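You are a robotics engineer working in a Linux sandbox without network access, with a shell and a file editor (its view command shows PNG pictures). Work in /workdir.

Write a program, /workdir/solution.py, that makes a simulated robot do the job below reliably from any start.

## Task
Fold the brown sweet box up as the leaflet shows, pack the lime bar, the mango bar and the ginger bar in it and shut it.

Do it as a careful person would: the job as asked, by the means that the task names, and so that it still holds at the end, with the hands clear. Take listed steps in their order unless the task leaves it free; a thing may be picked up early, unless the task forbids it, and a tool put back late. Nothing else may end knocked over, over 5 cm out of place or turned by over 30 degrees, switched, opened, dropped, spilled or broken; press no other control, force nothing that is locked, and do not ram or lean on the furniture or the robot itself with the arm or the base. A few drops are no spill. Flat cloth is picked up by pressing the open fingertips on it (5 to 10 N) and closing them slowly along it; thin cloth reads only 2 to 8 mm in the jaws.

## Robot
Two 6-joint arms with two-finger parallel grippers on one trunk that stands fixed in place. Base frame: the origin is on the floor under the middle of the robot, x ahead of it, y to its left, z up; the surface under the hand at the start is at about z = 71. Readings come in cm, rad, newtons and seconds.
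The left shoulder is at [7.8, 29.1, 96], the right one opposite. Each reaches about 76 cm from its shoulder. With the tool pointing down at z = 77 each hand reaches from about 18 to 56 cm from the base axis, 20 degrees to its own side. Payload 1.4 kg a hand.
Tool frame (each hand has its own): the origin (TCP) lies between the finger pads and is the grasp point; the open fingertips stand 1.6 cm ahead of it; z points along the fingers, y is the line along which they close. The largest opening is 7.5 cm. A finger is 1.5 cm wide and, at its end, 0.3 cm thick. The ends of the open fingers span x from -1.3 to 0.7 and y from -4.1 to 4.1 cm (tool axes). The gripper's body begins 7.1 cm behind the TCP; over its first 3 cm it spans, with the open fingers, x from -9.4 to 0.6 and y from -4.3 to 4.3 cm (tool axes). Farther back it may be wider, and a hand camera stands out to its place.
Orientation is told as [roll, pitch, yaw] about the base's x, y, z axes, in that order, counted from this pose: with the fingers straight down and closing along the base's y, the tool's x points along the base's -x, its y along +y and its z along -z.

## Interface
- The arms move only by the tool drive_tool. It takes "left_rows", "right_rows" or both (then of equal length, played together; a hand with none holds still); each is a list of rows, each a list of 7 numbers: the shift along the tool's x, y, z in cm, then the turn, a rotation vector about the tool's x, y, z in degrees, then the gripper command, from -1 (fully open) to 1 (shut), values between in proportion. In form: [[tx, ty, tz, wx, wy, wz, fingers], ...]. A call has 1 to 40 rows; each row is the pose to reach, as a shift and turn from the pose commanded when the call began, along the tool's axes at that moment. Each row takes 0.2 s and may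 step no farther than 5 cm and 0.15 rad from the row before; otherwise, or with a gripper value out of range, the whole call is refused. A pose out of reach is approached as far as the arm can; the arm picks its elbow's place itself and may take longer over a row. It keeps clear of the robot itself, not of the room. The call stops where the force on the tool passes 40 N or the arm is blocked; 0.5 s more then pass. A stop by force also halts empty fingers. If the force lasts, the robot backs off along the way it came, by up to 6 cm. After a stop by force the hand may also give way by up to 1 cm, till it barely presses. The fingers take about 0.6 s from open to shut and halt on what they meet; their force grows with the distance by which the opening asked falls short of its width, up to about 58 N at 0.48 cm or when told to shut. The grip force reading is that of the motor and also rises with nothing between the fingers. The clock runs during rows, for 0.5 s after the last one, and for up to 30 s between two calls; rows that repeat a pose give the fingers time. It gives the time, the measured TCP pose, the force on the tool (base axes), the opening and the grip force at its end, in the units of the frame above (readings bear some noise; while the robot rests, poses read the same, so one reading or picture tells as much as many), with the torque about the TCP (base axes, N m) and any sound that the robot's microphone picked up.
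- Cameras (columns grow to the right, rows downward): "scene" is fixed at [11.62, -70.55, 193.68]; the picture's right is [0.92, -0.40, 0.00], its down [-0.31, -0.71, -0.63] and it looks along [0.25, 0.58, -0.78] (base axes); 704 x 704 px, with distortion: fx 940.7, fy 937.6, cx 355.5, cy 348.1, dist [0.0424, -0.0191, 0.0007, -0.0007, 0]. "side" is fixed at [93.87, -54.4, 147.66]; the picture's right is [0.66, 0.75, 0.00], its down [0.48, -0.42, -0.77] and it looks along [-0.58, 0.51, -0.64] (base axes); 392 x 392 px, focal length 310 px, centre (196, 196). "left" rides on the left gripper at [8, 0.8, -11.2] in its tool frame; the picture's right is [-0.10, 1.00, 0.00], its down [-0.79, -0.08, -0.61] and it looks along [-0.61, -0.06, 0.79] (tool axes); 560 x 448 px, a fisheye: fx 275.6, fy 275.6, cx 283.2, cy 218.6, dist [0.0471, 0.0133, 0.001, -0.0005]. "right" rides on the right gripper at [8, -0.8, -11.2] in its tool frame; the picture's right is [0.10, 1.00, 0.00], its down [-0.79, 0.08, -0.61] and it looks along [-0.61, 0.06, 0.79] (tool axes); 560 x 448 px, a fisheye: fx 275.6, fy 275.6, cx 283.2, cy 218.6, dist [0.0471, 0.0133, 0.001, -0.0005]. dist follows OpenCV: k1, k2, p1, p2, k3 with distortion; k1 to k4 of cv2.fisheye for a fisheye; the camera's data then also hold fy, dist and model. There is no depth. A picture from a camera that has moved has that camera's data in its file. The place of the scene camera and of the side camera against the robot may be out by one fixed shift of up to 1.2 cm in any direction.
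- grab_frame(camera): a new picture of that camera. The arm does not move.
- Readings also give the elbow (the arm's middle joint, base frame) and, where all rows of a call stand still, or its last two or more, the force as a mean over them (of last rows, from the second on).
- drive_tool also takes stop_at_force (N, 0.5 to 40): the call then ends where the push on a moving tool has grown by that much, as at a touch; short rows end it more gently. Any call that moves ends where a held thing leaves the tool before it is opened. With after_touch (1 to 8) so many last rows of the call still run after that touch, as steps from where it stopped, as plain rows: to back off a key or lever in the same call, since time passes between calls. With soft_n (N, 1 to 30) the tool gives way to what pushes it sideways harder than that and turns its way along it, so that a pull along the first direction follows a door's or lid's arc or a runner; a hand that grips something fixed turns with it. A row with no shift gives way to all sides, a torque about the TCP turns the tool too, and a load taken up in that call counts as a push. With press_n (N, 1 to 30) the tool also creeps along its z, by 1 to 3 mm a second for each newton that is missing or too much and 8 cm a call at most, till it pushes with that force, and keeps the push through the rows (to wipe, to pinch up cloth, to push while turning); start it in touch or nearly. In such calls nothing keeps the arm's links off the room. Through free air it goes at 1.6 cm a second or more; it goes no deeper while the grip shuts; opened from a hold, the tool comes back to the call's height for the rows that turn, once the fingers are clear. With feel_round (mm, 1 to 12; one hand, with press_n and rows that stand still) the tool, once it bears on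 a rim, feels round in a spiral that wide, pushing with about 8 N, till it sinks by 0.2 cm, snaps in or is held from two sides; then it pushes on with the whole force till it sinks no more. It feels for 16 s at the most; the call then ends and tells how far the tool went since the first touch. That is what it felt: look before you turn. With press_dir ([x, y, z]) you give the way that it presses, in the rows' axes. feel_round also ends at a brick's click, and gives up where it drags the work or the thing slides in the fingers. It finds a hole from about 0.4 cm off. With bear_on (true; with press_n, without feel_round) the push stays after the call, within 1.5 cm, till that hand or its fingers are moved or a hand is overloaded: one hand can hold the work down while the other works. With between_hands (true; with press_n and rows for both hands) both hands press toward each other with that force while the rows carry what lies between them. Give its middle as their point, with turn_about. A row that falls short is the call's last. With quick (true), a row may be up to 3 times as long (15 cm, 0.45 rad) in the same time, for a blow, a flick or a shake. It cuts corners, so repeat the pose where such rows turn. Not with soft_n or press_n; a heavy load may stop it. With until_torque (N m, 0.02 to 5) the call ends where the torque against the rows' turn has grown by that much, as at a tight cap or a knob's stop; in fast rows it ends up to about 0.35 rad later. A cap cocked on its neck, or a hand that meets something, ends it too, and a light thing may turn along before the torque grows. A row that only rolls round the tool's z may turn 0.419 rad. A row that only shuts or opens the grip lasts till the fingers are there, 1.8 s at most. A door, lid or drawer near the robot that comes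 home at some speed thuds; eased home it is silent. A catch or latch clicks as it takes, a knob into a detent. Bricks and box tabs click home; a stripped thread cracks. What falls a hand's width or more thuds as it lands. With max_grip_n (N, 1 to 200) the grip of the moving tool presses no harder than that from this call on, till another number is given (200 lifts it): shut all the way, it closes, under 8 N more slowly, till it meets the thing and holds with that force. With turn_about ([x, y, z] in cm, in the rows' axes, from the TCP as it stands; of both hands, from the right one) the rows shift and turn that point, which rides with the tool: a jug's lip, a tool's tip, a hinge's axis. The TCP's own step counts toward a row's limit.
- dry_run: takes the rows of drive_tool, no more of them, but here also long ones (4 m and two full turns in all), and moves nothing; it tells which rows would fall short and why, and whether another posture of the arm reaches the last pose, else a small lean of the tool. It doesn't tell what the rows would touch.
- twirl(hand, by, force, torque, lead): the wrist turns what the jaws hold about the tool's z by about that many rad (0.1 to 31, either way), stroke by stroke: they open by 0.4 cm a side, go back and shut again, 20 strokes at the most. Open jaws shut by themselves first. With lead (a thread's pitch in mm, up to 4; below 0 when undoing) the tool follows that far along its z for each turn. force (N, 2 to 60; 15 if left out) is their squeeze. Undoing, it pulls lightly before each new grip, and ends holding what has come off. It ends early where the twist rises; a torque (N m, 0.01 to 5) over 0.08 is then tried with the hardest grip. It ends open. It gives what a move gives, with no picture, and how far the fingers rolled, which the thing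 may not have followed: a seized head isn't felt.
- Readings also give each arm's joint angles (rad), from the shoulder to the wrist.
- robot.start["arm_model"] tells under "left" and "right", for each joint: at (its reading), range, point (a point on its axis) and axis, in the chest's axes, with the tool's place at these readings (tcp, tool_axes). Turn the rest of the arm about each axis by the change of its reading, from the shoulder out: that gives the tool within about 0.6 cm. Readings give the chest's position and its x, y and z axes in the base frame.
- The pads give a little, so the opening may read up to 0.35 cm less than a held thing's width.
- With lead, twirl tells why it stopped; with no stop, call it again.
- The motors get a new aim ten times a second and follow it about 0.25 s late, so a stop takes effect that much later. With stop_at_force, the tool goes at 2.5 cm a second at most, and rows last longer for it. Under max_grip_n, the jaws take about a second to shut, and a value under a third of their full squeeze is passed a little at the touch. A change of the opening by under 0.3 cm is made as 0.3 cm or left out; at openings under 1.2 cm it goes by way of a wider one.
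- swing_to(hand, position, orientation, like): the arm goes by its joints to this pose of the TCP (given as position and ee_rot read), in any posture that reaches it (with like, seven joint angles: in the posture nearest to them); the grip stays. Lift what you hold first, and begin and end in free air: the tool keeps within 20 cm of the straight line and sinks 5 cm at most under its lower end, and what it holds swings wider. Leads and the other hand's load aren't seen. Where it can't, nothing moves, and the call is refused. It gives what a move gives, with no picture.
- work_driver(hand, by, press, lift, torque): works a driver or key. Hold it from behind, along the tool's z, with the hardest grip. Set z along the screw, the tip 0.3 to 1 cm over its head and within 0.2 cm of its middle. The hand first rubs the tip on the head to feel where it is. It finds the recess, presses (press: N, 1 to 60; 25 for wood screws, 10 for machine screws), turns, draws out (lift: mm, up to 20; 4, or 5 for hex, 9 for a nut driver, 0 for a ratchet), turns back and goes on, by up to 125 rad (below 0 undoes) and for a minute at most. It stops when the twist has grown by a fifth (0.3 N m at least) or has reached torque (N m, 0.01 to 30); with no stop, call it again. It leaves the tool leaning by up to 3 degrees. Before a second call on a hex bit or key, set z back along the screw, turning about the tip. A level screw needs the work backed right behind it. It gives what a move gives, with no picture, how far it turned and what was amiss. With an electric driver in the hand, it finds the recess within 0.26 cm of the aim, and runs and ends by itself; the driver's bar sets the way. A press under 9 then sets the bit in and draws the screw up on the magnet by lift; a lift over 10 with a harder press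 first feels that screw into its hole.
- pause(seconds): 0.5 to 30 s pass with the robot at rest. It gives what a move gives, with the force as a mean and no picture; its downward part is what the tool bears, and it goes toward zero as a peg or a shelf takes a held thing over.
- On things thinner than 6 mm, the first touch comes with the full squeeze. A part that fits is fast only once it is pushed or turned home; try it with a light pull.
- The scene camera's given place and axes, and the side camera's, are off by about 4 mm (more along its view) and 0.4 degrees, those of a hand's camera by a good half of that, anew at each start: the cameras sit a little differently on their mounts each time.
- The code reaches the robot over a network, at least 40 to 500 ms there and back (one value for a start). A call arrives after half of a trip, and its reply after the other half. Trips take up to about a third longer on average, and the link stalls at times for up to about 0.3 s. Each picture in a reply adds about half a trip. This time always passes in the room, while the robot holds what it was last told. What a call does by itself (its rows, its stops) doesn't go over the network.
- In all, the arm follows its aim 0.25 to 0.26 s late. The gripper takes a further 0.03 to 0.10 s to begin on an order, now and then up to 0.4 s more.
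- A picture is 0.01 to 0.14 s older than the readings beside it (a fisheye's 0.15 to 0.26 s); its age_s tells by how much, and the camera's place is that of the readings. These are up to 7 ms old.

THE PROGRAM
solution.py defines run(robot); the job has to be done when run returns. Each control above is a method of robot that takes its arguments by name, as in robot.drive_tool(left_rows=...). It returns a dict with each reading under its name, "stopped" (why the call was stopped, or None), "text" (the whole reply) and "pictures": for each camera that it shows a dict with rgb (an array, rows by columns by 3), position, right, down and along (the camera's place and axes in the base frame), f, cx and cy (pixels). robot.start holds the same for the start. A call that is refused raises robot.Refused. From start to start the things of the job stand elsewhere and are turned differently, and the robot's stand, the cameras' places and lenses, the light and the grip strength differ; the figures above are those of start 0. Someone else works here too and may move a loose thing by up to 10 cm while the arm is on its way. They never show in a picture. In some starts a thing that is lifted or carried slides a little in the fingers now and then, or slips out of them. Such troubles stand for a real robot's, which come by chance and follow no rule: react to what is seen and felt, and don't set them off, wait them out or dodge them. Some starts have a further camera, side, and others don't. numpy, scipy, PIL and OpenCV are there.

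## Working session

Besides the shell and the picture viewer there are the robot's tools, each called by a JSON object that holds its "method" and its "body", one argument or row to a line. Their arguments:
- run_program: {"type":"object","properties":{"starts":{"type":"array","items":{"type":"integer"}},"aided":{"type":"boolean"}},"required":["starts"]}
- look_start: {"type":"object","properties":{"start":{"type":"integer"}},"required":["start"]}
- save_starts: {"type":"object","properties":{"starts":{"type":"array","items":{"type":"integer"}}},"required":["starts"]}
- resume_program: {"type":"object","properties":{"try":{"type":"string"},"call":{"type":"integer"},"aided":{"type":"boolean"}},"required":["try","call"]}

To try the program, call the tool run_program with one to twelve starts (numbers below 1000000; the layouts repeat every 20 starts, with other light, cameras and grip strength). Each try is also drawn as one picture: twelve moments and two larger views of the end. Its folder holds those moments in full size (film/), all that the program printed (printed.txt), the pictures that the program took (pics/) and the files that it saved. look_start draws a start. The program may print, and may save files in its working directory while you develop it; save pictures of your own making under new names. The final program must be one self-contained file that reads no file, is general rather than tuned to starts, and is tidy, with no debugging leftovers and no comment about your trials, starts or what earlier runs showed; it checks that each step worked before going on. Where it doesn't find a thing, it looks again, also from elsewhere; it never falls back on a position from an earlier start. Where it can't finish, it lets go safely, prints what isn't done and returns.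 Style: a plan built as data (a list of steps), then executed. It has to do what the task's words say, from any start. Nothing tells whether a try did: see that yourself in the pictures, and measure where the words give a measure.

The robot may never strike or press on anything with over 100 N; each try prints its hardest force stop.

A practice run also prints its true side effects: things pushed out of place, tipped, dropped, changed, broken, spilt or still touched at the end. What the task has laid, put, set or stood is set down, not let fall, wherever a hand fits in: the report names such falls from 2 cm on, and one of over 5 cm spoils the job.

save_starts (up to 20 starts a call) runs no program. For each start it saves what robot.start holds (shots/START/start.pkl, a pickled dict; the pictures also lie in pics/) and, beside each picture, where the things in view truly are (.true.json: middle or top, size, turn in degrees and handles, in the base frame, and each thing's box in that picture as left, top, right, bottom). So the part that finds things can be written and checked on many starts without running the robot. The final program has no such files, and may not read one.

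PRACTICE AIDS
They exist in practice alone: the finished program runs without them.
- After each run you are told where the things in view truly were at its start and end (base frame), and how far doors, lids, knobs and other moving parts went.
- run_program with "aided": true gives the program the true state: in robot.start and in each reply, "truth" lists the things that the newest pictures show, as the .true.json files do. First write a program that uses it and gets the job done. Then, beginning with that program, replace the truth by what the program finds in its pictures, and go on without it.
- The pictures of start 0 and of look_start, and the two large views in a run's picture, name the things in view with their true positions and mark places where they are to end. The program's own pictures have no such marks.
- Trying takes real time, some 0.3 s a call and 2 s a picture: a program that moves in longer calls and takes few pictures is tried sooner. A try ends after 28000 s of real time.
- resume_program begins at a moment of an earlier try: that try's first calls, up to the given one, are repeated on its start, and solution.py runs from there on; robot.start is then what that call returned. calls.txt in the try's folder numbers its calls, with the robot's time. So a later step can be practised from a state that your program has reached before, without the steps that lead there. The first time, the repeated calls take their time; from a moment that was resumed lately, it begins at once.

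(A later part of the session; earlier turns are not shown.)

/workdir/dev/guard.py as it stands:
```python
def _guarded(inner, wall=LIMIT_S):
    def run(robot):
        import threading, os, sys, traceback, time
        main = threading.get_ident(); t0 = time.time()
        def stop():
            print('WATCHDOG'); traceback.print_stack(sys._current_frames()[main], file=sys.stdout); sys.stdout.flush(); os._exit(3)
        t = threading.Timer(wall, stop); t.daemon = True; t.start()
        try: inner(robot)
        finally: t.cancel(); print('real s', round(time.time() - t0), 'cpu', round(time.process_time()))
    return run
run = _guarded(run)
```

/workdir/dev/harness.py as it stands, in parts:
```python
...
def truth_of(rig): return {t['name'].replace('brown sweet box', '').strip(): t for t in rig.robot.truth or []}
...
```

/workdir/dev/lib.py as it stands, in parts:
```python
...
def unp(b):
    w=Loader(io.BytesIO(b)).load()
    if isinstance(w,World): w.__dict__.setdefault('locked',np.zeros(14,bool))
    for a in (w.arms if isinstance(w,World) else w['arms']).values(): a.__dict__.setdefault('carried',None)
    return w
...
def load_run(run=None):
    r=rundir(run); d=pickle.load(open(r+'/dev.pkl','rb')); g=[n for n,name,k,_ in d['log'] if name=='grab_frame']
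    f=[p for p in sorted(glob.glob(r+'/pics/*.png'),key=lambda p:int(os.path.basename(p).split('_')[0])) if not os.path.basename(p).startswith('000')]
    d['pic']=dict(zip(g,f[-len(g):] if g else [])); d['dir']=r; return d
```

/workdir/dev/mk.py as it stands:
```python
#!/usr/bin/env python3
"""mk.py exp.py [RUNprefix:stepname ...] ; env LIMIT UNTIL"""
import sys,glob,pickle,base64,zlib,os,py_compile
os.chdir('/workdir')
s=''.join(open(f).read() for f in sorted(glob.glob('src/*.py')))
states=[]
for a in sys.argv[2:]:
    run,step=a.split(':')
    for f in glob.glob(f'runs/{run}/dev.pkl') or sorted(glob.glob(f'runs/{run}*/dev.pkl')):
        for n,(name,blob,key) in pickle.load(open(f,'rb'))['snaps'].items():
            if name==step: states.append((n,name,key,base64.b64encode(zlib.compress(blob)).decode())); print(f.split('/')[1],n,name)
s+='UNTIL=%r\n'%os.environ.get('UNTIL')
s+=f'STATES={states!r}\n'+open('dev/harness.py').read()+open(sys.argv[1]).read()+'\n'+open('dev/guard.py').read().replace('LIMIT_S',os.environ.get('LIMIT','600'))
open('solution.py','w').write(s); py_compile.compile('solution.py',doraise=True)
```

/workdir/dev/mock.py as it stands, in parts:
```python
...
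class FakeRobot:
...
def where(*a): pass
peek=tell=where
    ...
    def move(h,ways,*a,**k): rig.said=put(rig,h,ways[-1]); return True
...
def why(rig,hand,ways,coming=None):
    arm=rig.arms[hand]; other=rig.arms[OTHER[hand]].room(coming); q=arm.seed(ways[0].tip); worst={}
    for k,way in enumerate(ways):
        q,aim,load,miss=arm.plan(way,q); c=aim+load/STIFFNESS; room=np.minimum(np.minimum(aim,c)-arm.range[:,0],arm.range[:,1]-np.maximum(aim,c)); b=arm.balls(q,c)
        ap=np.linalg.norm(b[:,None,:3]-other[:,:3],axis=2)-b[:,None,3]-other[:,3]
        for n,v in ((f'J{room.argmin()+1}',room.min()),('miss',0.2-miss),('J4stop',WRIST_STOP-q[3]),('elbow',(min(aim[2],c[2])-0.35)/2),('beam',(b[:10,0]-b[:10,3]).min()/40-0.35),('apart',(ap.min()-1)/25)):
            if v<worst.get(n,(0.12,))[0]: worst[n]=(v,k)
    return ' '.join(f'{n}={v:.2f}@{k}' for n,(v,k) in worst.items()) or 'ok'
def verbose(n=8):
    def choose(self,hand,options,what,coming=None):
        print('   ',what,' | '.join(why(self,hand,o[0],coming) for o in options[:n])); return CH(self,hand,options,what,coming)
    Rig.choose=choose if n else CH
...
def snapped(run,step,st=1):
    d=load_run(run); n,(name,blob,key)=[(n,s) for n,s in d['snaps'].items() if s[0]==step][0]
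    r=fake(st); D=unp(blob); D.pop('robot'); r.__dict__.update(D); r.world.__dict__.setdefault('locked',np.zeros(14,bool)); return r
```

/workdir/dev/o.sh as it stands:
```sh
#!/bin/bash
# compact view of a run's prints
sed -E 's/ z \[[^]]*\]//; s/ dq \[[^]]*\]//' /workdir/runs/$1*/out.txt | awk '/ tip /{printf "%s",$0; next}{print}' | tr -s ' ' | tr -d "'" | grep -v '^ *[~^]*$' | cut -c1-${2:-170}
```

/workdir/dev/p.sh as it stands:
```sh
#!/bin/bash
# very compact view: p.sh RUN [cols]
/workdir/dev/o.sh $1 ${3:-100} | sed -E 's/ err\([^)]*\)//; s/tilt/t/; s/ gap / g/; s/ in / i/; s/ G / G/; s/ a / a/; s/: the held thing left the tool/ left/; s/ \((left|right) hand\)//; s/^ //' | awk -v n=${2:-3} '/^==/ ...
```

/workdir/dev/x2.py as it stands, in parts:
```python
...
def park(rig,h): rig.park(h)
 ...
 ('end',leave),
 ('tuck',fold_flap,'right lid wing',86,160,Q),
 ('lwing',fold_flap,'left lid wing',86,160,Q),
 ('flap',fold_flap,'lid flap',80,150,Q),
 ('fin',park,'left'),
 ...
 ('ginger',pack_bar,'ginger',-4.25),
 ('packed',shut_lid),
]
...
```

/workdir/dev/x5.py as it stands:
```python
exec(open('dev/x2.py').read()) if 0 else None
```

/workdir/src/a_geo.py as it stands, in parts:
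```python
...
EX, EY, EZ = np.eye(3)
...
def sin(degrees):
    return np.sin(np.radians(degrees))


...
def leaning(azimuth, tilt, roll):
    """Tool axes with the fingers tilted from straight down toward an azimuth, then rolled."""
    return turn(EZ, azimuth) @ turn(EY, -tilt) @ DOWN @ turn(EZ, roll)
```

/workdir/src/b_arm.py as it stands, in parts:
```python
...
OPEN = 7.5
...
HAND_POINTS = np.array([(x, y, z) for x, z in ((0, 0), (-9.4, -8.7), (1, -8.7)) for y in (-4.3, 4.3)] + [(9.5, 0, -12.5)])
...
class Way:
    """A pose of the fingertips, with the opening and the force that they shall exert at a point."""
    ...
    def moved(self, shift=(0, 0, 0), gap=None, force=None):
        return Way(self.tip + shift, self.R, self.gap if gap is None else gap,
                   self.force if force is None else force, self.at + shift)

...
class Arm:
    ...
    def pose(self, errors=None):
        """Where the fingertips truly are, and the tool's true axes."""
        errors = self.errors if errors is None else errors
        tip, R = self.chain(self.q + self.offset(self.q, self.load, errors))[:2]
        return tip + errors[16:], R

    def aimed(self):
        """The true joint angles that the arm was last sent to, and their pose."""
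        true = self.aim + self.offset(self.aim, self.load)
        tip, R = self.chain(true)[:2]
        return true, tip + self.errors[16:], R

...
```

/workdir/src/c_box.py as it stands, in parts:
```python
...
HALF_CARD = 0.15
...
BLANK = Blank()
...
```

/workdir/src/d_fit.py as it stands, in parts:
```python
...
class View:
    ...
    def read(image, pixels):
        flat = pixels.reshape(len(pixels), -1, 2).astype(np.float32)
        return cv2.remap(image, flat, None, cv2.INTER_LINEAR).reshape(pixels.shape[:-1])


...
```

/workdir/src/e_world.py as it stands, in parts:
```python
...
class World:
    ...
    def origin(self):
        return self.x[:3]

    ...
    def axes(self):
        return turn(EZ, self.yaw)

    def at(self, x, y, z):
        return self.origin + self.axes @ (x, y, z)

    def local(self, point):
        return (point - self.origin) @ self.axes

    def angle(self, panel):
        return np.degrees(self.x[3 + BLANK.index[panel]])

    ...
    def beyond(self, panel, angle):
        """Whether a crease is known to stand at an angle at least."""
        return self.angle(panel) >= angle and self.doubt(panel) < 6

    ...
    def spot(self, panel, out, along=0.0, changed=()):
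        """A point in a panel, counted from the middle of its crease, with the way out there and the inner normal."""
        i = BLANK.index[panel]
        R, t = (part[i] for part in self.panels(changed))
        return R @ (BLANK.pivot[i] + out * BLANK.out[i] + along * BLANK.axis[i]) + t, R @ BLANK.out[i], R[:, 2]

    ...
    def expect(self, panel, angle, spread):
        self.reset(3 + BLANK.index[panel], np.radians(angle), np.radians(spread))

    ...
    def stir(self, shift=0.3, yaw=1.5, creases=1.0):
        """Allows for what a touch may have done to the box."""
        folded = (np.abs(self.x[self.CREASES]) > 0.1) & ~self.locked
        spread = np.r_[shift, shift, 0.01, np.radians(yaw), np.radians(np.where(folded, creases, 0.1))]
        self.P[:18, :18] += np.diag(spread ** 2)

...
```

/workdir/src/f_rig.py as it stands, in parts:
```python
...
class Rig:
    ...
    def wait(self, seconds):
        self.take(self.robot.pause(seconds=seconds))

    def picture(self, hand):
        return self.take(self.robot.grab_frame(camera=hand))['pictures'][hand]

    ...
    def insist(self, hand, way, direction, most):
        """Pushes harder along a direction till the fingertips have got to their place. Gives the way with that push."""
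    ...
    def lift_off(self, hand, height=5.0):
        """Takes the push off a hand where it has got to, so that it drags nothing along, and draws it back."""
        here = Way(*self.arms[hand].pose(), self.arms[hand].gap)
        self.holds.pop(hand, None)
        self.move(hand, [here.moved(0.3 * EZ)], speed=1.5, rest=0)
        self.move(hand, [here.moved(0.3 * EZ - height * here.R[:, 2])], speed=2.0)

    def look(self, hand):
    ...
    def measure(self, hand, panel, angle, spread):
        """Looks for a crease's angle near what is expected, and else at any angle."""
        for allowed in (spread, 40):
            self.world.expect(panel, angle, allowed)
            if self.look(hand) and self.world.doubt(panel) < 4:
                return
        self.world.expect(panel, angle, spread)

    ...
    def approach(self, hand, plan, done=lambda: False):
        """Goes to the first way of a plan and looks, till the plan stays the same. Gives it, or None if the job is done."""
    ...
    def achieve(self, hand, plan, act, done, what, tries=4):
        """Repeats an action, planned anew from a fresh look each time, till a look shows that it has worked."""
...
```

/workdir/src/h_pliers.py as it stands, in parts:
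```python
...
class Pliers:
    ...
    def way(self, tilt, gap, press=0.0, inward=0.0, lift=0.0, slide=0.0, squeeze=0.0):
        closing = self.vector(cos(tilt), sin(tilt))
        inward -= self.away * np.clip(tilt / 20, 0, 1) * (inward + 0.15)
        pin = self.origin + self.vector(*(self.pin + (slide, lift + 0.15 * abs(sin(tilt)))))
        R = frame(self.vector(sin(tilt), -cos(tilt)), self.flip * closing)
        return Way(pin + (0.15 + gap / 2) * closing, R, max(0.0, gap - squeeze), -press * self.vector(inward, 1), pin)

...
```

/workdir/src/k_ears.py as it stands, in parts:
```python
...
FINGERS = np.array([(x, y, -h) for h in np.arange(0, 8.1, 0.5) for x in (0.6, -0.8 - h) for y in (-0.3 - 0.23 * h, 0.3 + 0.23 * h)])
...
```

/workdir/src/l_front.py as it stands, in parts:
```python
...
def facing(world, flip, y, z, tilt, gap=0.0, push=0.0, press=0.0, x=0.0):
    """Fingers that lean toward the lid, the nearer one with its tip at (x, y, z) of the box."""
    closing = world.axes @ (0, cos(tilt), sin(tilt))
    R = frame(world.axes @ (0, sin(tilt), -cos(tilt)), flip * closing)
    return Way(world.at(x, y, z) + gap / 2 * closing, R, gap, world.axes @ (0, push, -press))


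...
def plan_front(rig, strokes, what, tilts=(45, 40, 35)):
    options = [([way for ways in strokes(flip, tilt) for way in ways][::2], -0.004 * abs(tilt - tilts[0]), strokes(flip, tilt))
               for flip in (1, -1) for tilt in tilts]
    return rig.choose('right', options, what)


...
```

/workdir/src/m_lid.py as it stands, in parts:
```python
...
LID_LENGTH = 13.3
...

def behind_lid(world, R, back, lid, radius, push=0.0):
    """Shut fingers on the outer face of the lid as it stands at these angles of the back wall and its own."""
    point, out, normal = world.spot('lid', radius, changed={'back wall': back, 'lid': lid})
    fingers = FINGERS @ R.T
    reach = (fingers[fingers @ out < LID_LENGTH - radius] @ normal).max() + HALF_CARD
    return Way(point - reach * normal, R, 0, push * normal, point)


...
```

View /workdir/v/a.png

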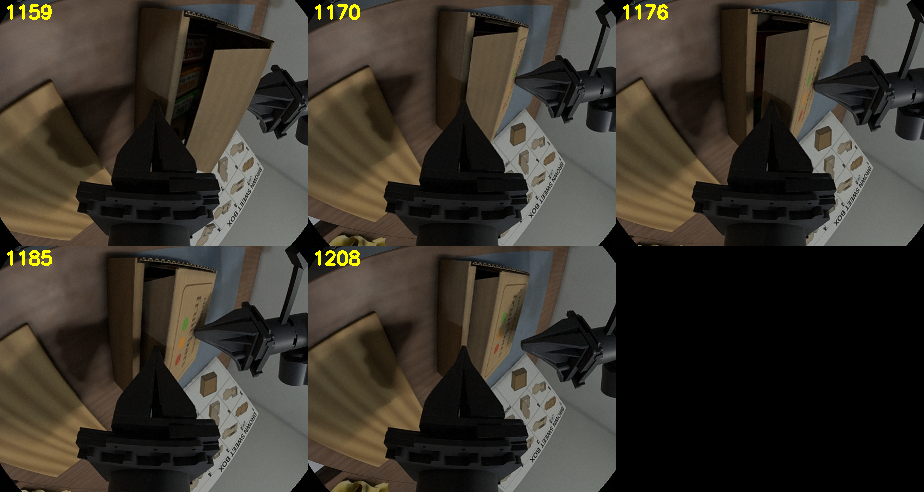

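```bash
cd /workdir && python3 - <<'EOF'
s=open('src/m_lid.py').read()
i=s.index("def behind_lid")
s=s[:i]+'''def behind_lid(world, R, gap, back, lid, radius, push=0.0):
    """The upper fingertip on the lid as it stands at these angles; an open lower one stays behind the back wall."""
    lower = -gap * R[:, 1] * np.sign(R[2, 1])
    if gap > 0 and lid > 20:
        radius = min(radius, (lower @ world.axes[:, 1] - 0.1) / sin(lid))
    point, out, normal = world.spot('lid', radius, changed={'back wall': back, 'lid': lid})
    fingers = FINGERS @ R.T
    reach = (fingers[fingers @ out < LID_LENGTH - radius] @ normal).max() + HALF_CARD
    return Way(point - reach * normal + lower / 2, R, gap, push * normal, point)


def plan_lid(rig, arc, gap=0.0):
    """Ways that bring the left fingers behind the lid, and push it along an arc of (back wall, lid, radius, push)."""
    world, options = rig.world, []
    back, lid = world.angle('back wall'), world.angle('lid')
    edge, _, normal = world.spot('lid', LID_LENGTH)
    for tilt in (48, 42, 36):
        for azimuth in (-90, -75, -60):
            for roll in (-90,) if gap else (-135, -110, -90):
                R = leaning(world.yaw + azimuth, tilt, roll)
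                near = behind_lid(world, R, gap, back, lid, 12).moved(-1.2 * normal)
                far = near.moved(max(0, (edge - near.at) @ world.axes[:, 1] + 1.8) * world.axes[:, 1] + EZ)
                push = [behind_lid(world, R, gap, *step) for step in arc if step[0] + step[1] > back + lid + 5 or step is arc[-1]]
                if (np.vstack([FINGERS, HAND_POINTS[2:]]) @ R.T + near.tip)[:, 2].min() > world.origin[2] + 0.8:
                    options.append(([far, near] + push[::2], 0.003 * tilt - 0.001 * azimuth - 0.0005 * abs(roll + 90), ([far, near], push)))
    return rig.choose('left', options, 'the lid')


def raise_back(rig):
    """Pushes the lid from behind till the back wall stands and the lid's own crease has given."""
    world = rig.world
    arc = [(25, 0, 11.5, 0.5), (37, 0, 10.5, 1), (50, 2, 9, 1.5), (65, 4, 8, 2.5), (78, 6, 7.5, 3), (90, 10, 7.5, 3.5), (90, 25, 7.5, 3.5)]

    def act(down, push):
        rig.move('left', down, speed=1.5, max_grip_n=10)
        rig.move('left', push, speed=1.0)
        peek(rig, 'right', 'back wall', 'lid')  # DEV
        rig.wait(4)
        rig.move('left', [way.moved(force=(0, 0, 0)) for way in push[::-1]] + down[::-1], speed=1.5)
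        world.stir(0.5)
        world.expect('back wall', 46, 8)
        world.expect('lid', 10, 8)

    rig.achieve('left', lambda: plan_lid(rig, arc), act, lambda: world.beyond('back wall', 38), 'the back wall does not stay up', 2)
'''
open('src/m_lid.py','w').write(s)
s=open('dev/x2.py').read()
s=s.replace("'lid flap',80,150,","'lid flap',54,113,").replace("wing',86,160","wing',87,166").replace("('packed',shut_lid),","('packed',tuck_in),\n ('press',press_lid),")
open('dev/x2.py','w').write(s)
EOF
cat > src/o_shut.py <<'EOF'


# ---------------------------------------------------------------- shutting the box

TUCKED = 106


def show(rig, hand):  # DEV
    where(rig, hand); rig.picture('right'); rig.wait(0.5); b = truth_of(rig).get(''); print('', b and (b['centre'][:2], b.get('tilt')), end=''); peek(rig, 'right', 'back wall', 'lid', 'lid flap')  # DEV


def on_flap(world, R, lid, flap, push=0.0):
    """Shut fingertips on the outer face of the lid's flap."""
    point, _, normal = world.spot('lid flap', 2.9, changed={'lid': lid, 'lid flap': flap})
    return Way(point - 0.35 * normal, R, 0, push * normal)


def tuck_in(rig):
    """The left hand lowers the lid and backs the box up, while the right one pushes the flap in behind the front wall."""
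    world = rig.world
    arc = [(58, 12, 11.5, 0.6), (72, 15, 10.5, 1), (86, 20, 9.5, 1.5), (90, 35, 8, 1.8), (90, 50, 6.2, 2.2), (90, 62, 6, 2.4)]

    def strokes(flip, tilt):
        return [[facing(world, flip, y, z, tilt) for y, z in ((-10, 6), (-7.7, 3.5), (-11, 4), (-11, 10), (-5.7, 5.5))]]

    ways, = rig.approach('right', lambda: plan_front(rig, strokes, 'the front wall'))
    rig.move('right', ways[1:2], speed=1.0, max_grip_n=10)
    down, push = rig.approach('left', lambda: plan_lid(rig, arc, OPEN))
    rig.move('left', down, speed=1.5)
    rig.move('left', push, speed=1.0); show(rig, 'left')
    left = rig.guide('left', push[-1:], 2, speed=0.8); show(rig, 'left')
    rig.move('right', ways[2:4], speed=1.5)
    world.stir(0.3, 1)
    world.expect('back wall', 89, 1)
    world.expect('lid', 63, 6)
    rig.look('right')
    lid, rest, right = world.angle('lid'), world.angle('lid flap'), np.zeros(3)
    rig.move('right', [on_flap(world, ways[0].R, lid, rest - 25)], speed=1.2)
    steps = [(lid, flap) for flap in np.linspace(rest + 5, TUCKED, 5)] + [(lid, TUCKED) for lid in np.linspace(lid, 74.5, 5)[1:]]
    for lid, flap in steps:
        force = min(flap - rest, 38) / 6
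        right = rig.guide('right', [on_flap(world, ways[0].R, lid, flap, force)], 4, right, speed=0.7); show(rig, 'right')
        hold = behind_lid(world, push[0].R, OPEN, 89, lid, 9, 2.4)
        left = rig.guide('left', [hold.moved(force=hold.force - 0.6 * force * world.axes[:, 1])], 4, left, speed=0.7); show(rig, 'left')
    hold = behind_lid(world, push[0].R, OPEN, 89, 79, 9, 4)
    left = rig.guide('left', [hold.moved(force=hold.force - 3 * world.axes[:, 1])], 5, left, speed=0.7); show(rig, 'left')
    rig.move('left', [hold], speed=1.0)
    here = Way(*rig.arms['right'].pose(), 0)
    rig.move('right', [here.moved(-height * here.R[:, 2]) for height in (1, 5)], speed=1.0); show(rig, 'right')
    rig.lift_off('left', 7); show(rig, 'left')
    world.stir(0.5, 2)
    world.expect('back wall', 86, 1.5)
    world.expect('lid flap', 97, 4)
    rig.measure('right', 'lid', 81, 6)
    rig.park('left')


def press_lid(rig):
    world = rig.world

    def strokes(flip, tilt):
        point = world.local(world.spot('lid', 11.8)[0])
        return [[facing(world, flip, point[1], point[2] + 2.5, tilt), facing(world, flip, -4.4, 5.0, tilt, press=2)]]

    ways, = rig.approach('right', lambda: plan_front(rig, strokes, 'the lid'))
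    rig.move('right', ways, speed=0.8); show(rig, 'right')
    for _ in range(3):
        ways[-1] = rig.insist('right', ways[-1], -EZ, 12); print(ways[-1].force, end=''); show(rig, 'right')
    rig.wait(4)
    rig.lift_off('right', 6); show(rig, 'right')
    rig.wait(20); show(rig, 'right')
    world.expect('lid flap', 88, 2)
    rig.measure('right', 'lid', 92, 5)
EOF
cat > dev/t28.py <<'EOF'
exec(open('/workdir/dev/mock.py').read())
rig=snapped('068','packed'); verbose(0); rig.world.expect('lid flap',60,1)
def guide(h,w,*a,**k): rig.move(h,w); print(rig.said, why(rig,h,w)); return np.zeros(3)
rig.guide=guide; show=lambda *a:0; rig.measure=lambda *a:0
tuck_in(rig)
EOF
python3 dev/t28.py | sed -n '1,3p;16,22p'; LIMIT=2400 dev/mk.py dev/x2.py 068:flap
```

```text
l at [-1.3  5.3  4.5] tilt 48 az -60 x -150 q [  1.  36. 121.   3.  45.  26.] cap 1.00 ok
r at [-0.  -7.1  9.5] tilt 45 az 90 x 180 q [ 30.  34. 109.   3.  59.  53.] cap 1.00 ok
l at [-1.3  5.4  4.5] tilt 48 az -60 x -150 q [  0.  36. 121.   4.  45.  26.] cap 1.00 ok
r at [-0.  -5.9  6.2] tilt 45 az 90 x 180 q [ 31.  40. 108.  -3.  59.  54.] cap 1.00 ok
l at [-1.3  5.3  3.8] tilt 48 az -60 x -150 q [  0.  38. 121.   2.  45.  26.] cap 1.00 ok
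r at [-0.  -5.9  5.6] tilt 45 az 90 x 180 q [ 31.  41. 108.  -4.  59.  54.] cap 1.00 ok
l at [-1.3  5.3  3.5] tilt 48 az -60 x -150 q [  1.  38. 121.   2.  45.  26.] cap 1.00 ok
l at [-1.3  5.3  3.2] tilt 48 az -60 x -150 q [  1.  39. 121.   1.  45.  26.] cap 1.00 ok
068_start1 941 flap
```

```bash
cd /workdir && sed -i 's/    for tilt in (48, 42, 36):/    for tilt in (38, 33) if gap else (48, 42, 36):/' src/m_lid.py && python3 dev/t28.py | sed -n '1,2p;20,22p'; LIMIT=2400 dev/mk.py dev/x2.py 068:flap
```

```text
l at [-0.8  4.8  5.5] tilt 38 az -75 x -165 q [  5.  40. 103.  31.  52.  10.] cap 1.00 ok
r at [-0.  -7.1  9.5] tilt 45 az 90 x 180 q [ 30.  34. 109.   3.  59.  53.] cap 1.00 ok
l at [-0.8  4.6  3.9] tilt 38 az -75 x -165 q [  6.  42. 104.  28.  52.  11.] cap 1.00 ok
068_start1 941 flap
```

{"method": "resume_program", "body": {
  "try": "068_start1",
  "call": 941,
  "aided": true
}}

```text
start 1: the program ran to its end; ended at 2121 s after 344 calls; force stops 0; side effects: none; picture: runs/070_start1/film.png
truly, at the start (base frame, cm): brown sweet box middle [48.5, 18.4, 73.1], turned -6.0 degrees; lime bar middle [40.9, -11.4, 74.7], turned -91.0 degrees; brown sweet box inside top [48.5, 18.5, 73.3], turned -6.0 degrees; mango bar middle [48.9, -11.4, 74.7], turned -91.0 degrees; ginger bar middle [56.9, -11.5, 74.7], turned -91.0 degrees; brown sweet box left side middle [38.0, 19.6, 73.1], turned to -0.0 degrees (shut 90.0, open 0.0); brown sweet box left front ear middle [36.9, 9.9, 73.1], turned to -0.0 degrees (shut 90.0, open 0.0); brown sweet box left back ear middle [39.1, 29.0, 73.1], turned to 0.0 degrees (shut 90.0, open 0.0); sweets board middle [48.9, -11.4, 73.4], turned -91.0 degrees; brown sweet box front wall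 middle [47.4, 8.9, 73.1], turned to -0.0 degrees (shut 90.0, open 0.0); brown sweet box wall top middle [47.1, 6.2, 73.1], turned to -0.0 degrees (shut 90.0, open 0.0); brown sweet box back wall middle [49.5, 27.8, 73.1], turned to -0.0 degrees (shut 90.0, open 0.0); brown sweet box inner wall middle [46.8, 3.6, 73.1], turned to 0.0 degrees (shut 90.0, open 0.0); brown sweet box left lid wing middle [41.2, 38.2, 73.1], turned to 0.0 degrees (shut 90.0, open 0.0); brown sweet box right side middle [58.9, 17.2, 73.1], turned to -0.0 degrees (shut 90.0, open 0.0); brown sweet box lid middle [50.6, 36.8, 73.1], turned to 0.0 degrees (shut 90.0, open 0.0)
truly, at the end (base frame, cm): brown sweet box middle [42.5, 11.3, 73.1], turned -12.0 degrees; lime bar middle [46.8, 10.9, 74.1], turned -100.0 degrees; brown sweet box inside top [42.6, 11.5, 73.3], turned -12.0 degrees; mango bar middle [43.2, 11.7, 74.1], turned -99.0 degrees; ginger bar middle [38.4, 12.6, 74.1], turned -101.0 degrees; brown sweet box wall top middle [41.1, 4.6, 77.9], turned to 77.7 degrees (shut 90.0, open 0.0); brown sweet box front wall middle [41.1, 4.3, 75.5], turned to 89.5 degrees (shut 90.0, open 0.0); brown sweet box inner wall middle [41.2, 5.0, 75.7], turned to 101.3 degrees (shut 90.0, open 0.0); brown sweet box lid flap middle [41.3, 5.4, 75.5], turned to 85.6 degrees (shut 90.0, open 0.0); brown sweet box left front ear middle [36.0, 5.7, 75.5], turned to 89.6 degrees (shut 90.0, open 0.0); brown sweet box lid middle [42.7, 12.0, 77.6], turned to 94.2 degrees (shut 90.0, open 0.0); brown sweet box left lid wing middle [35.1, 13.4, 75.9], turned to 89.7 degrees (shut 90.0, open 0.0); brown sweet box left side middle [34.5, 13.0, 75.5], turned to 89.5 degrees (shut 90.0, open 0.0); brown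 sweet box right lid wing middle [50.2, 10.2, 75.9], turned to 87.7 degrees (shut 90.0, open 0.0); brown sweet box right side middle [50.5, 9.7, 75.5], turned to 89.5 degrees (shut 90.0, open 0.0); sweets board middle [48.9, -11.4, 73.4], turned -91.0 degrees
truly, parts that move: brown sweet box left side turns from 90 (shut) to 0 (open) degrees: -0 at the start, -0 to 91.3 on the way, 89.5 at the end; brown sweet box left front ear turns from 90 (shut) to 0 (open) degrees: -0 at the start, -0 to 89.6 on the way, 89.6 at the end; brown sweet box left back ear turns from 90 (shut) to 0 (open) degrees: 0 at the start, 0 to 90 on the way, 89.3 at the end; brown sweet box front wall turns from 90 (shut) to 0 (open) degrees: -0 at the start, -0 to 89.6 on the way, 89.5 at the end; brown sweet box wall top turns from 90 (shut) to 0 (open) degrees: -0 at the start, -0 to 78.1 on the way, 77.7 at the end; brown sweet box back wall turns from 90 (shut) to 0 (open) degrees: -0 at the start, -0.1 to 90.6 on the way, 87.6 at the end; brown sweet box inner wall turns from 90 (shut) to 0 (open) degrees: 0 at the start, 0 to 101.3 on the way, 101.3 at the end; brown sweet box left lid wing turns from 90 (shut) to 0 (open) degrees: 0 at the start, 0 to 153.1 on the way, 89.7 at the end
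real s 793 cpu 22
```

```bash
cd /workdir; dev/p.sh 070 6 70 | sed -E 's/#[0-9]+ //g; s/[lr] 0\.[0-9]+\/[0-9]+ //g' | awk '/== fin/{exit} {print}' | cut -c1-250;  dev/o.sh 070 400 | grep -E '^==|Fail|reach' | cut -c1-150 | head -30; sed -n '/== packed/,$p' runs/070*/out.txt | sed -E 's/ z \[[^]]*\]//; s/ dq \[[^]]*\]//; s/ gap.*//; s/miss.*//; s/#[0-9]+ true//' | tr -d "'" | awk '/ tip |force/{printf "%s",$0; next}{print}' | tr -s ' ' | cut -c1-170
```

```text
resumed flap 941 mismatch 0.03 | 
== flap @942 t=1560.0
box 40.5 12.1 -9 ls 92/90 lfe | 3.73 t -3.6 i0.03 g3.67 G12.5 a0.6 | 18.0 t 12.9 i-0.04 g3.61 G8.7 a16.5 | box 40.4 12.1 -9 lf 2/3 llw  | box 40.5 12.0 -9 | box 41.6 11.5 -12
box 41.5 11.5 -12 | 3.73 t -3.8 i-0.06 g3.76 G15.8 a4.5 | 32.65 t 25.0 i-0.11 g3.63 G8.6 a28.7 | box 41.4 11.5 -12 lf 11/12 | box 41.4 11.6 -12 | 3.69 t -2.9 i-0.13 g3.61 G14.8 a12.3
3.59 t -2.6 i-0.21 g3.57 G20.5 a12.6 | 52.61 t 38.9 i-0.31 g3.46 G21.8 a54.9 | box 41.4 11.6 -12 rbe 84/80  | box 41.4 11.6 -12 rlw 90/87 | 3.33 t -3.0 i-0.18 g3.17 G16.8 a30.7 | STOP row 4 left
69.93 t 39.3 i-0.37 g3.07 G10.8 a73.4 | box 41.4 11.5 -12 lf 41/41 | box 41.4 11.6 -12 rlw 89/8 | 78 t -1.0 i-3.79 g4.56 G0.0 a74.1 | 105 t 28.9 i-3.90 g4.45 G0.0 a98.9 | 106 t 29.0 i-3.91 g4.45 G0.1 a98.9
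113 t 29.3 i-3.92 g4.07 G0.0 a104.8 | 113 t 29.3 i-3.92 g4.07 G0.0 a104.8 | box 41.5 11.4 -12 lf 60/61 | 
== flap @942 t=1560.0
== fin @1048 t=1755.0
== holdr2 @1050 t=1759.6
== back @1071 t=1804.9
== gor2 @1081 t=1834.4
== last @1085 t=1846.9
== lime @1087 t=1852.1
== mango @1105 t=1886.3
== ginger @1126 t=1922.0
== packed @1147 t=1957.7
== press @1261 t=2076.8
== done @1285 t=2121.0
== packed @1147 t=1957.7
 #1150 r 0.80/192 box 40.9 11.4 -13 err(-1.8 -0.3 0.2 1 t0)
 #1154 l 0.70/86 box 40.9 11.4 -13 err(-1.8 -0.3 0.2 1 t0)
 l tip [-1.2 4.56 5.8 ] ([42.6, 11.3], 0) {lid: 57.4, bw: 90.5, lbe: 90.0, lf: 60.6, rbe: 90.0}
 force [-0.52 -0.41 -2.89] l tip [-1.33 4.83 5.44] ([42.6, 11.3], 0) {bw: 90.5, lid: 60.7, lbe: 90.0, lf: 60.6, rbe: 90.0}
 #1166 r 0.66/98 box 40.8 11.0 -14 err(-1.8 -0.3 0.2 -1 t0) lbe 84/90 rbe 84/90 bw 89/90 lid 62/61
 force [ 0.42 1.59 -0.85] r tip [ 0. -7.01 9.62] ([42.6, 11.3], 0) {lf: 63.7, bw: 90.5, lid: 61.7, lbe: 89.9, rbe: 89.9}
 force [-1.02 -0.62 -1.89] l tip [-1.41 5.06 5.28] ([42.6, 11.3], 0) {lf: 61.2, bw: 90.5, lid: 62.8, lbe: 90.0, rbe: 90.0}
 force [ 0.37 2.34 -1.42] r tip [-0.01 -6.64 9.15] ([42.6, 11.3], 0) {lf: 71.3, bw: 90.2, lid: 63.4, lbe: 89.7, rbe: 89.7}
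 force [ 0.18 -1.17 -0.51] l tip [-1.79 4.94 5.33] ([42.6, 11.3], 0) {lf: 70.4, bw: 90.4, lbe: 89.9, lid: 63.7, rbe: 89.9}
 force [ 0.31 2.91 -1.29] r tip [-0.02 -6.17 8.83] ([42.6, 11.3], 0) {lf: 85.2, bw: 90.0, lbe: 89.6, lid: 63.8, rbe: 89.6}
 force [ 0.87 -1.89 0.05] l tip [-1.55 4.95 5.38] ([42.6, 11.3], 0) {lf: 84.6, bw: 89.4, lid: 64.4, lbe: 89.5, rbe: 89.5}
 force [-0.02 2.61 -1.26] r tip [-0. -5.72 8.68] ([42.6, 11.2], 0) {lf: 94.0, bw: 88.2, lid: 65.5, lbe: 89.4, rbe: 89.4}
 force [ 0.78 -2.75 0.27] l tip [-1.5 4.97 5.42] ([42.6, 11.2], 0) {lf: 93.9, bw: 87.9, lid: 65.5, lbe: 89.4, rbe: 89.4}
 force [ 0.06 3.68 -0.96] r tip [ 0. -5.4 8.38] ([42.7, 11.2], 0) {lf: 104.2, bw: 87.6, lid: 65.7, lbe: 89.4, rbe: 89.4}
 force [ 0.59 -2.84 0.49] l tip [-1.43 4.97 5.45] ([42.7, 11.2], 0) {lf: 104.2, bw: 87.5, lid: 65.5, lbe: 89.4, rbe: 89.4}
 force [ 0.28 3.35 -0.58] r tip [-0.15 -5.5 7.76] ([42.7, 11.2], 0) {lf: 105.3, bw: 87.5, lid: 65.5, lbe: 89.4, rbe: 89.4}
 force [ 1.86 -4.11 -3.09] l tip [-1.42 4.95 5.34] ([42.7, 11.2], 0) {lf: 105.3, bw: 87.4, lid: 65.9, lbe: 89.4, rbe: 89.3}
 force [ 0.38 2.84 -0.16] r tip [-0.06 -5.59 7.11] ([42.7, 11.2], 0) {lf: 106.0, bw: 87.5, lid: 65.9, lbe: 89.4, rbe: 89.4}
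 force [ 1.49 -4.01 -3.67] l tip [-1.3 4.93 4.91] ([42.7, 11.2], 0) {lf: 106.0, bw: 87.1, lid: 70.1, lbe: 89.3, rbe: 89.3}
 force [0.35 2.36 0.08] r tip [ 0.02 -5.71 6.36] ([42.7, 11.2], 0) {lf: 104.5, bw: 86.6, lid: 71.3, lbe: 89.3, rbe: 89.3}
 force [-1.12 -2.62 -1.53] l tip [-1.17 4.95 4.48] ([42.7, 11.2], 0) {lf: 101.8, bw: 85.5, lbe: 89.2, lid: 76.7, rbe: 89.2}
 force [0.24 2.39 0.61] r tip [ 0.04 -5.83 5.58] ([42.7, 11.2], 0) {lf: 102.1, bw: 85.5, lbe: 89.2, lid: 76.9, rbe: 89.2}
 force [-2.32 -2.55 -2.76] l tip [-1.25 4.89 4.32] ([42.7, 11.2], 0) {lf: 102.1, bw: 85.6, lbe: 89.2, lid: 77.7, rbe: 89.2}
 force [-2.11 -2.25 -4.58] l tip [-1.52 4.95 3.77] ([42.6, 11.4], 0) {lf: 98.4, bw: 86.3, lbe: 89.3, lid: 82.7, rbe: 89.2}
 r tip [-0.3 -9.69 8.74] ([42.6, 11.4], 0) {bw: 86.4, lbe: 89.3, lid: 83.7, lf: 91.8, rbe: 89.3}
 l tip [-3.44 8.74 9.77] ([42.5, 11.3], 0) {lf: 91.8, lbe: 89.3, bw: 86.4, lid: 83.7, rbe: 89.3}
 #1259 r 0.85/135 box 40.8 11.1 -13 err(-1.7 -0.2 0.1 -1 t0) lbe 84/89 rbe 84/89 bw 86/86 lid 85/84 lf 96~4/92
== press @1261 t=2076.8
 #1264 r 0.75/106 box 40.7 11.1 -12 err(-1.8 -0.2 0.1 -0 t0) lf 96~4/92
 r tip [-0.43 -4.68 4.81] ([42.5, 11.4], 0) {lf: 86.1, lid: 93.7, bw: 87.8}
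[ 0. 0. -2.] r tip [-0.43 -4.68 4.8 ] ([42.5, 11.3], 0) {lf: 86.0, lid: 93.7, bw: 87.8}
[ 0. 0. -2.] r tip [-0.43 -4.68 4.8 ] ([42.5, 11.3], 0) {lf: 86.0, lid: 93.8, bw: 87.8}
[ 0. 0. -2.] r tip [-0.43 -4.68 4.79] ([42.5, 11.3], 0) {lf: 86.0, lid: 93.8, bw: 87.8}
 r tip [-0.61 -9.26 9.16] ([42.5, 11.3], 0) {lf: 85.6, lid: 94.2}
 r tip [-0.6 -9.29 9.18] ([42.5, 11.3], 0) {lf: 85.6, lid: 94.2}
 #1284 r 0.80/134 box 40.7 11.1 -12 err(-1.8 -0.2 0.1 -0 t0) lid 91/94 lf 88/86 rlw 84/88
== done @1285 t=2121.0
```

View /workdir/runs/070_start1/film.png

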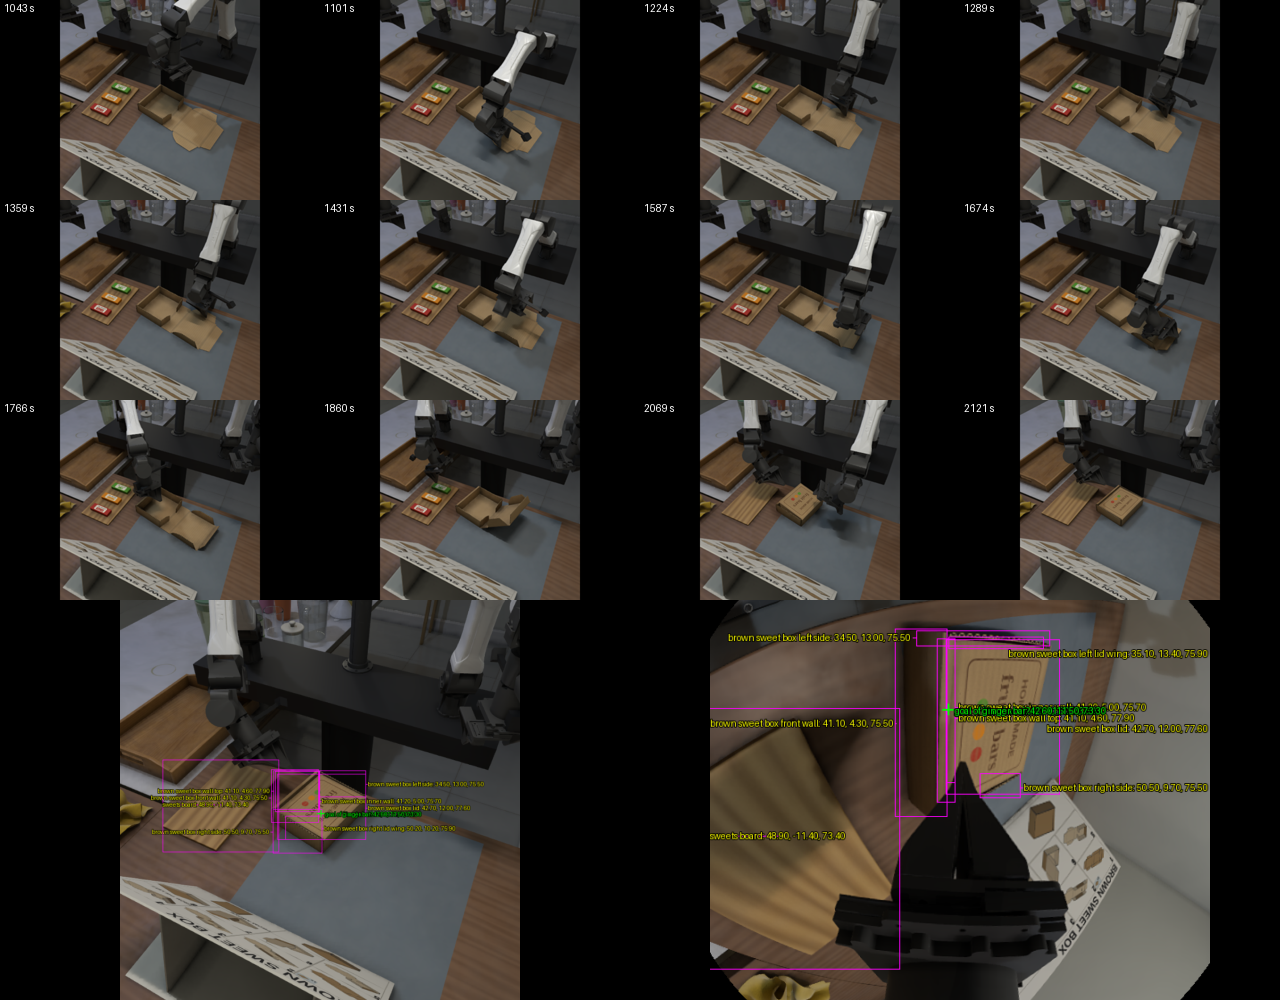

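```bash
cd /workdir; rm -rf src_ctx5; cp -r src src_ctx12
```

```text
(no output)
```

```bash
cd /workdir && cat > dev/t29.py <<'EOF'
import sys
exec(open('/workdir/dev/mock.py').read())
run,step,panel,a,b=sys.argv[1],sys.argv[2],sys.argv[3],int(sys.argv[4]),int(sys.argv[5])
d=load_run(run); looks=[(n,unp(w)) for n,h,w,t in d['looks'] if a-30<n<b+30]
log={n:r for n,_,k,r in d['log']}
for m in d['moves']:
    if a<=m['n']<=b and m['hand']=='left':
        w=[x for n,x in looks if n>=m['n']][0] if False else [x for n,x in looks if n<=m['n']][-1]
        arm=w.arms['left']; arm.q=m['q']; arm.load=m['load']; arm.aim=m['aim']; r=log[m['n']]
        tip,R=arm.pose(); _,atip,aR=arm.aimed(); i=BLANK.index[panel]; out=w.axes@BLANK.out[i]; o=w.at(*BLANK.pivot[i]); c=R[:,1]*np.sign(R[:,1]@out); g=r['left_finger_gap']
        print(m['n'],'mid u %.2f aim %.2f z %.2f aim %.2f'%((tip-o)@out,(atip-o)@out,(tip-o)[2],(atip-o)[2]),'gap',g,'G',r['left_gripper_force'],'tilt %.1f'%np.degrees(np.arcsin(c[2])),'dq',np.degrees(m['q']-m['aim']).round(1),'q',np.degrees(m['q']).round(),'F',r['left_wrist_force'])
EOF
grep -n "3.75 tilt" runs/068*/out.txt | head -4 | cut -c1-60; python3 dev/t29.py 068 lwing "left lid wing" 748 757; python3 dev/t29.py 068 lwing "left lid wing" 778 787
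```

```text
6:   #669 3.75 tilt -2.7 in 0.00 gap 3.70 G 15.3 a 2.3
30:   #750 3.75 tilt -4.2 in 0.89 gap 3.51 G 2.8 a 0.0
39:   #783 3.75 tilt -4.4 in 1.32 gap 3.46 G 0.6 a 0.0
46:   #802 3.75 tilt -4.2 in 1.27 gap 3.51 G 4.4 a 0.0
748 mid u 2.71 aim 2.34 z 0.54 aim 0.79 gap 4.98 G 0.0 tilt -2.8 dq [-0.1  0.3  0.4 -0.2  0.1 -0.3] q [  5.  22. 138.  13.  91. -97.] F [-1.0, -0.5, 1.4]
749 mid u 2.78 aim 2.38 z -0.22 aim -0.03 gap 4.96 G 0.1 tilt -2.6 dq [-0.2  0.1  0.3  0.3 -0.6 -0.5] q [  5.  24. 138.  11.  90. -98.] F [-0.3, -1.3, 21.7]
750 mid u 2.68 aim 2.81 z -0.15 aim -0.06 gap 3.51 G 2.8 tilt -4.1 dq [-0.1  0.2 -0.  -0.2 -0.4 -1.2] q [  5.  23. 140.   9.  90. -98.] F [-0.4, -0.1, 21.0]
751 mid u 2.71 aim 2.72 z -0.15 aim -0.01 gap 3.51 G 2.8 tilt -4.0 dq [-0.4  0.2  0.1 -0.2 -0.4 -1.3] q [  5.  23. 140.   9.  90. -98.] F [-2.2, 0.6, 22.4]
752 mid u 2.73 aim 2.72 z -0.15 aim -0.01 gap 3.38 G 10.7 tilt -4.0 dq [-0.3  0.2  0.1 -0.3 -0.3 -1.1] q [  6.  23. 140.   9.  90. -98.] F [-2.8, 1.0, 22.0]
753 mid u 2.59 aim 2.76 z -0.11 aim -0.00 gap 3.7 G 0.1 tilt -4.3 dq [-0.1  0.3  0.  -0.5 -0.2 -1. ] q [  6.  23. 140.   9.  90. -98.] F [-0.7, 2.1, 21.4]
754 mid u 2.75 aim 2.92 z -0.12 aim -0.01 gap 3.21 G 1.1 tilt -4.5 dq [-0.1  0.1  0.3 -0.8 -0.2 -1.1] q [  6.  23. 141.   8.  90. -98.] F [-1.8, 0.6, 20.5]
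755 mid u 2.76 aim 2.79 z -0.13 aim 0.00 gap 3.19 G 1.1 tilt -4.2 dq [-0.4  0.2  0.2 -0.5 -0.4 -1.2] q [  5.  23. 140.   9.  90. -98.] F [-4.0, 2.2, 21.8]
756 mid u 2.76 aim 2.78 z -0.12 aim 0.00 gap 3.15 G 14.2 tilt -4.3 dq [-0.2  0.1  0.3 -0.6 -0.1 -1. ] q [  6.  23. 140.   8.  90. -98.] F [-1.8, 1.6, 20.9]
757 mid u 2.87 aim 2.80 z 0.05 aim 0.19 gap 3.15 G 14.2 tilt 1.8 dq [-0.2 -0.   0.6 -0.7  0.  -1.1] q [  6.  26. 134.  18.  91. -97.] F [-7.7, 1.6, 25.5]
778 mid u 2.80 aim 2.46 z 1.96 aim 2.19 gap 5.04 G 0.0 tilt -3.1 dq [-0.3  0.1  0.6 -0.4  0.  -0.5] q [   4.   22.  133.   18.   91. -100.] F [-0.6, -0.4, 0.1]
781 mid u 2.96 aim 2.41 z 0.49 aim 0.78 gap 5.04 G 0.1 tilt -3.0 dq [-0.3  0.   1.1 -0.7 -0.  -0.7] q [   4.   24.  135.   14.   91. -100.] F [0.6, -0.1, 0.8]
782 mid u 3.01 aim 2.45 z -0.27 aim -0.05 gap 5.04 G 0.2 tilt -2.4 dq [ 0.   0.1  0.6  0.3 -0.4 -0.5] q [   5.   26.  134.   13.   90. -100.] F [0.3, 0.8, 21.9]
783 mid u 3.16 aim 3.03 z -0.16 aim -0.09 gap 3.46 G 0.6 tilt -4.3 dq [-0.3 -0.1  0.6 -0.5 -0.1 -1.2] q [   4.   25.  137.   10.   90. -101.] F [-0.6, 0.2, 20.8]
784 mid u 3.19 aim 3.19 z -0.13 aim -0.03 gap 3.46 G 0.0 tilt -4.5 dq [-0.1  0.   0.5 -0.7 -0.  -1. ] q [   5.   24.  137.   10.   90. -101.] F [-1.0, 0.6, 22.1]
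785 mid u 3.22 aim 3.19 z -0.14 aim -0.03 gap 3.21 G 2.9 tilt -4.4 dq [-0.1  0.1  0.4 -0.6  0.  -1. ] q [   5.   25.  137.   10.   90. -101.] F [-1.7, 1.5, 20.5]
786 mid u 3.25 aim 3.26 z -0.14 aim -0.02 gap 3.17 G 0.5 tilt -4.6 dq [-0.1  0.   0.6 -0.9 -0.  -1. ] q [   5.   24.  138.    9.   90. -101.] F [-2.6, 0.8, 19.8]
787 mid u 3.19 aim 3.24 z -0.14 aim -0.02 gap 2.88 G 1.7 tilt -4.9 dq [-0.2 -0.1  0.8 -1.4 -0.2 -1.1] q [   4.   24.  138.    9.   90. -101.] F [-2.3, 1.3, 20.9]
```

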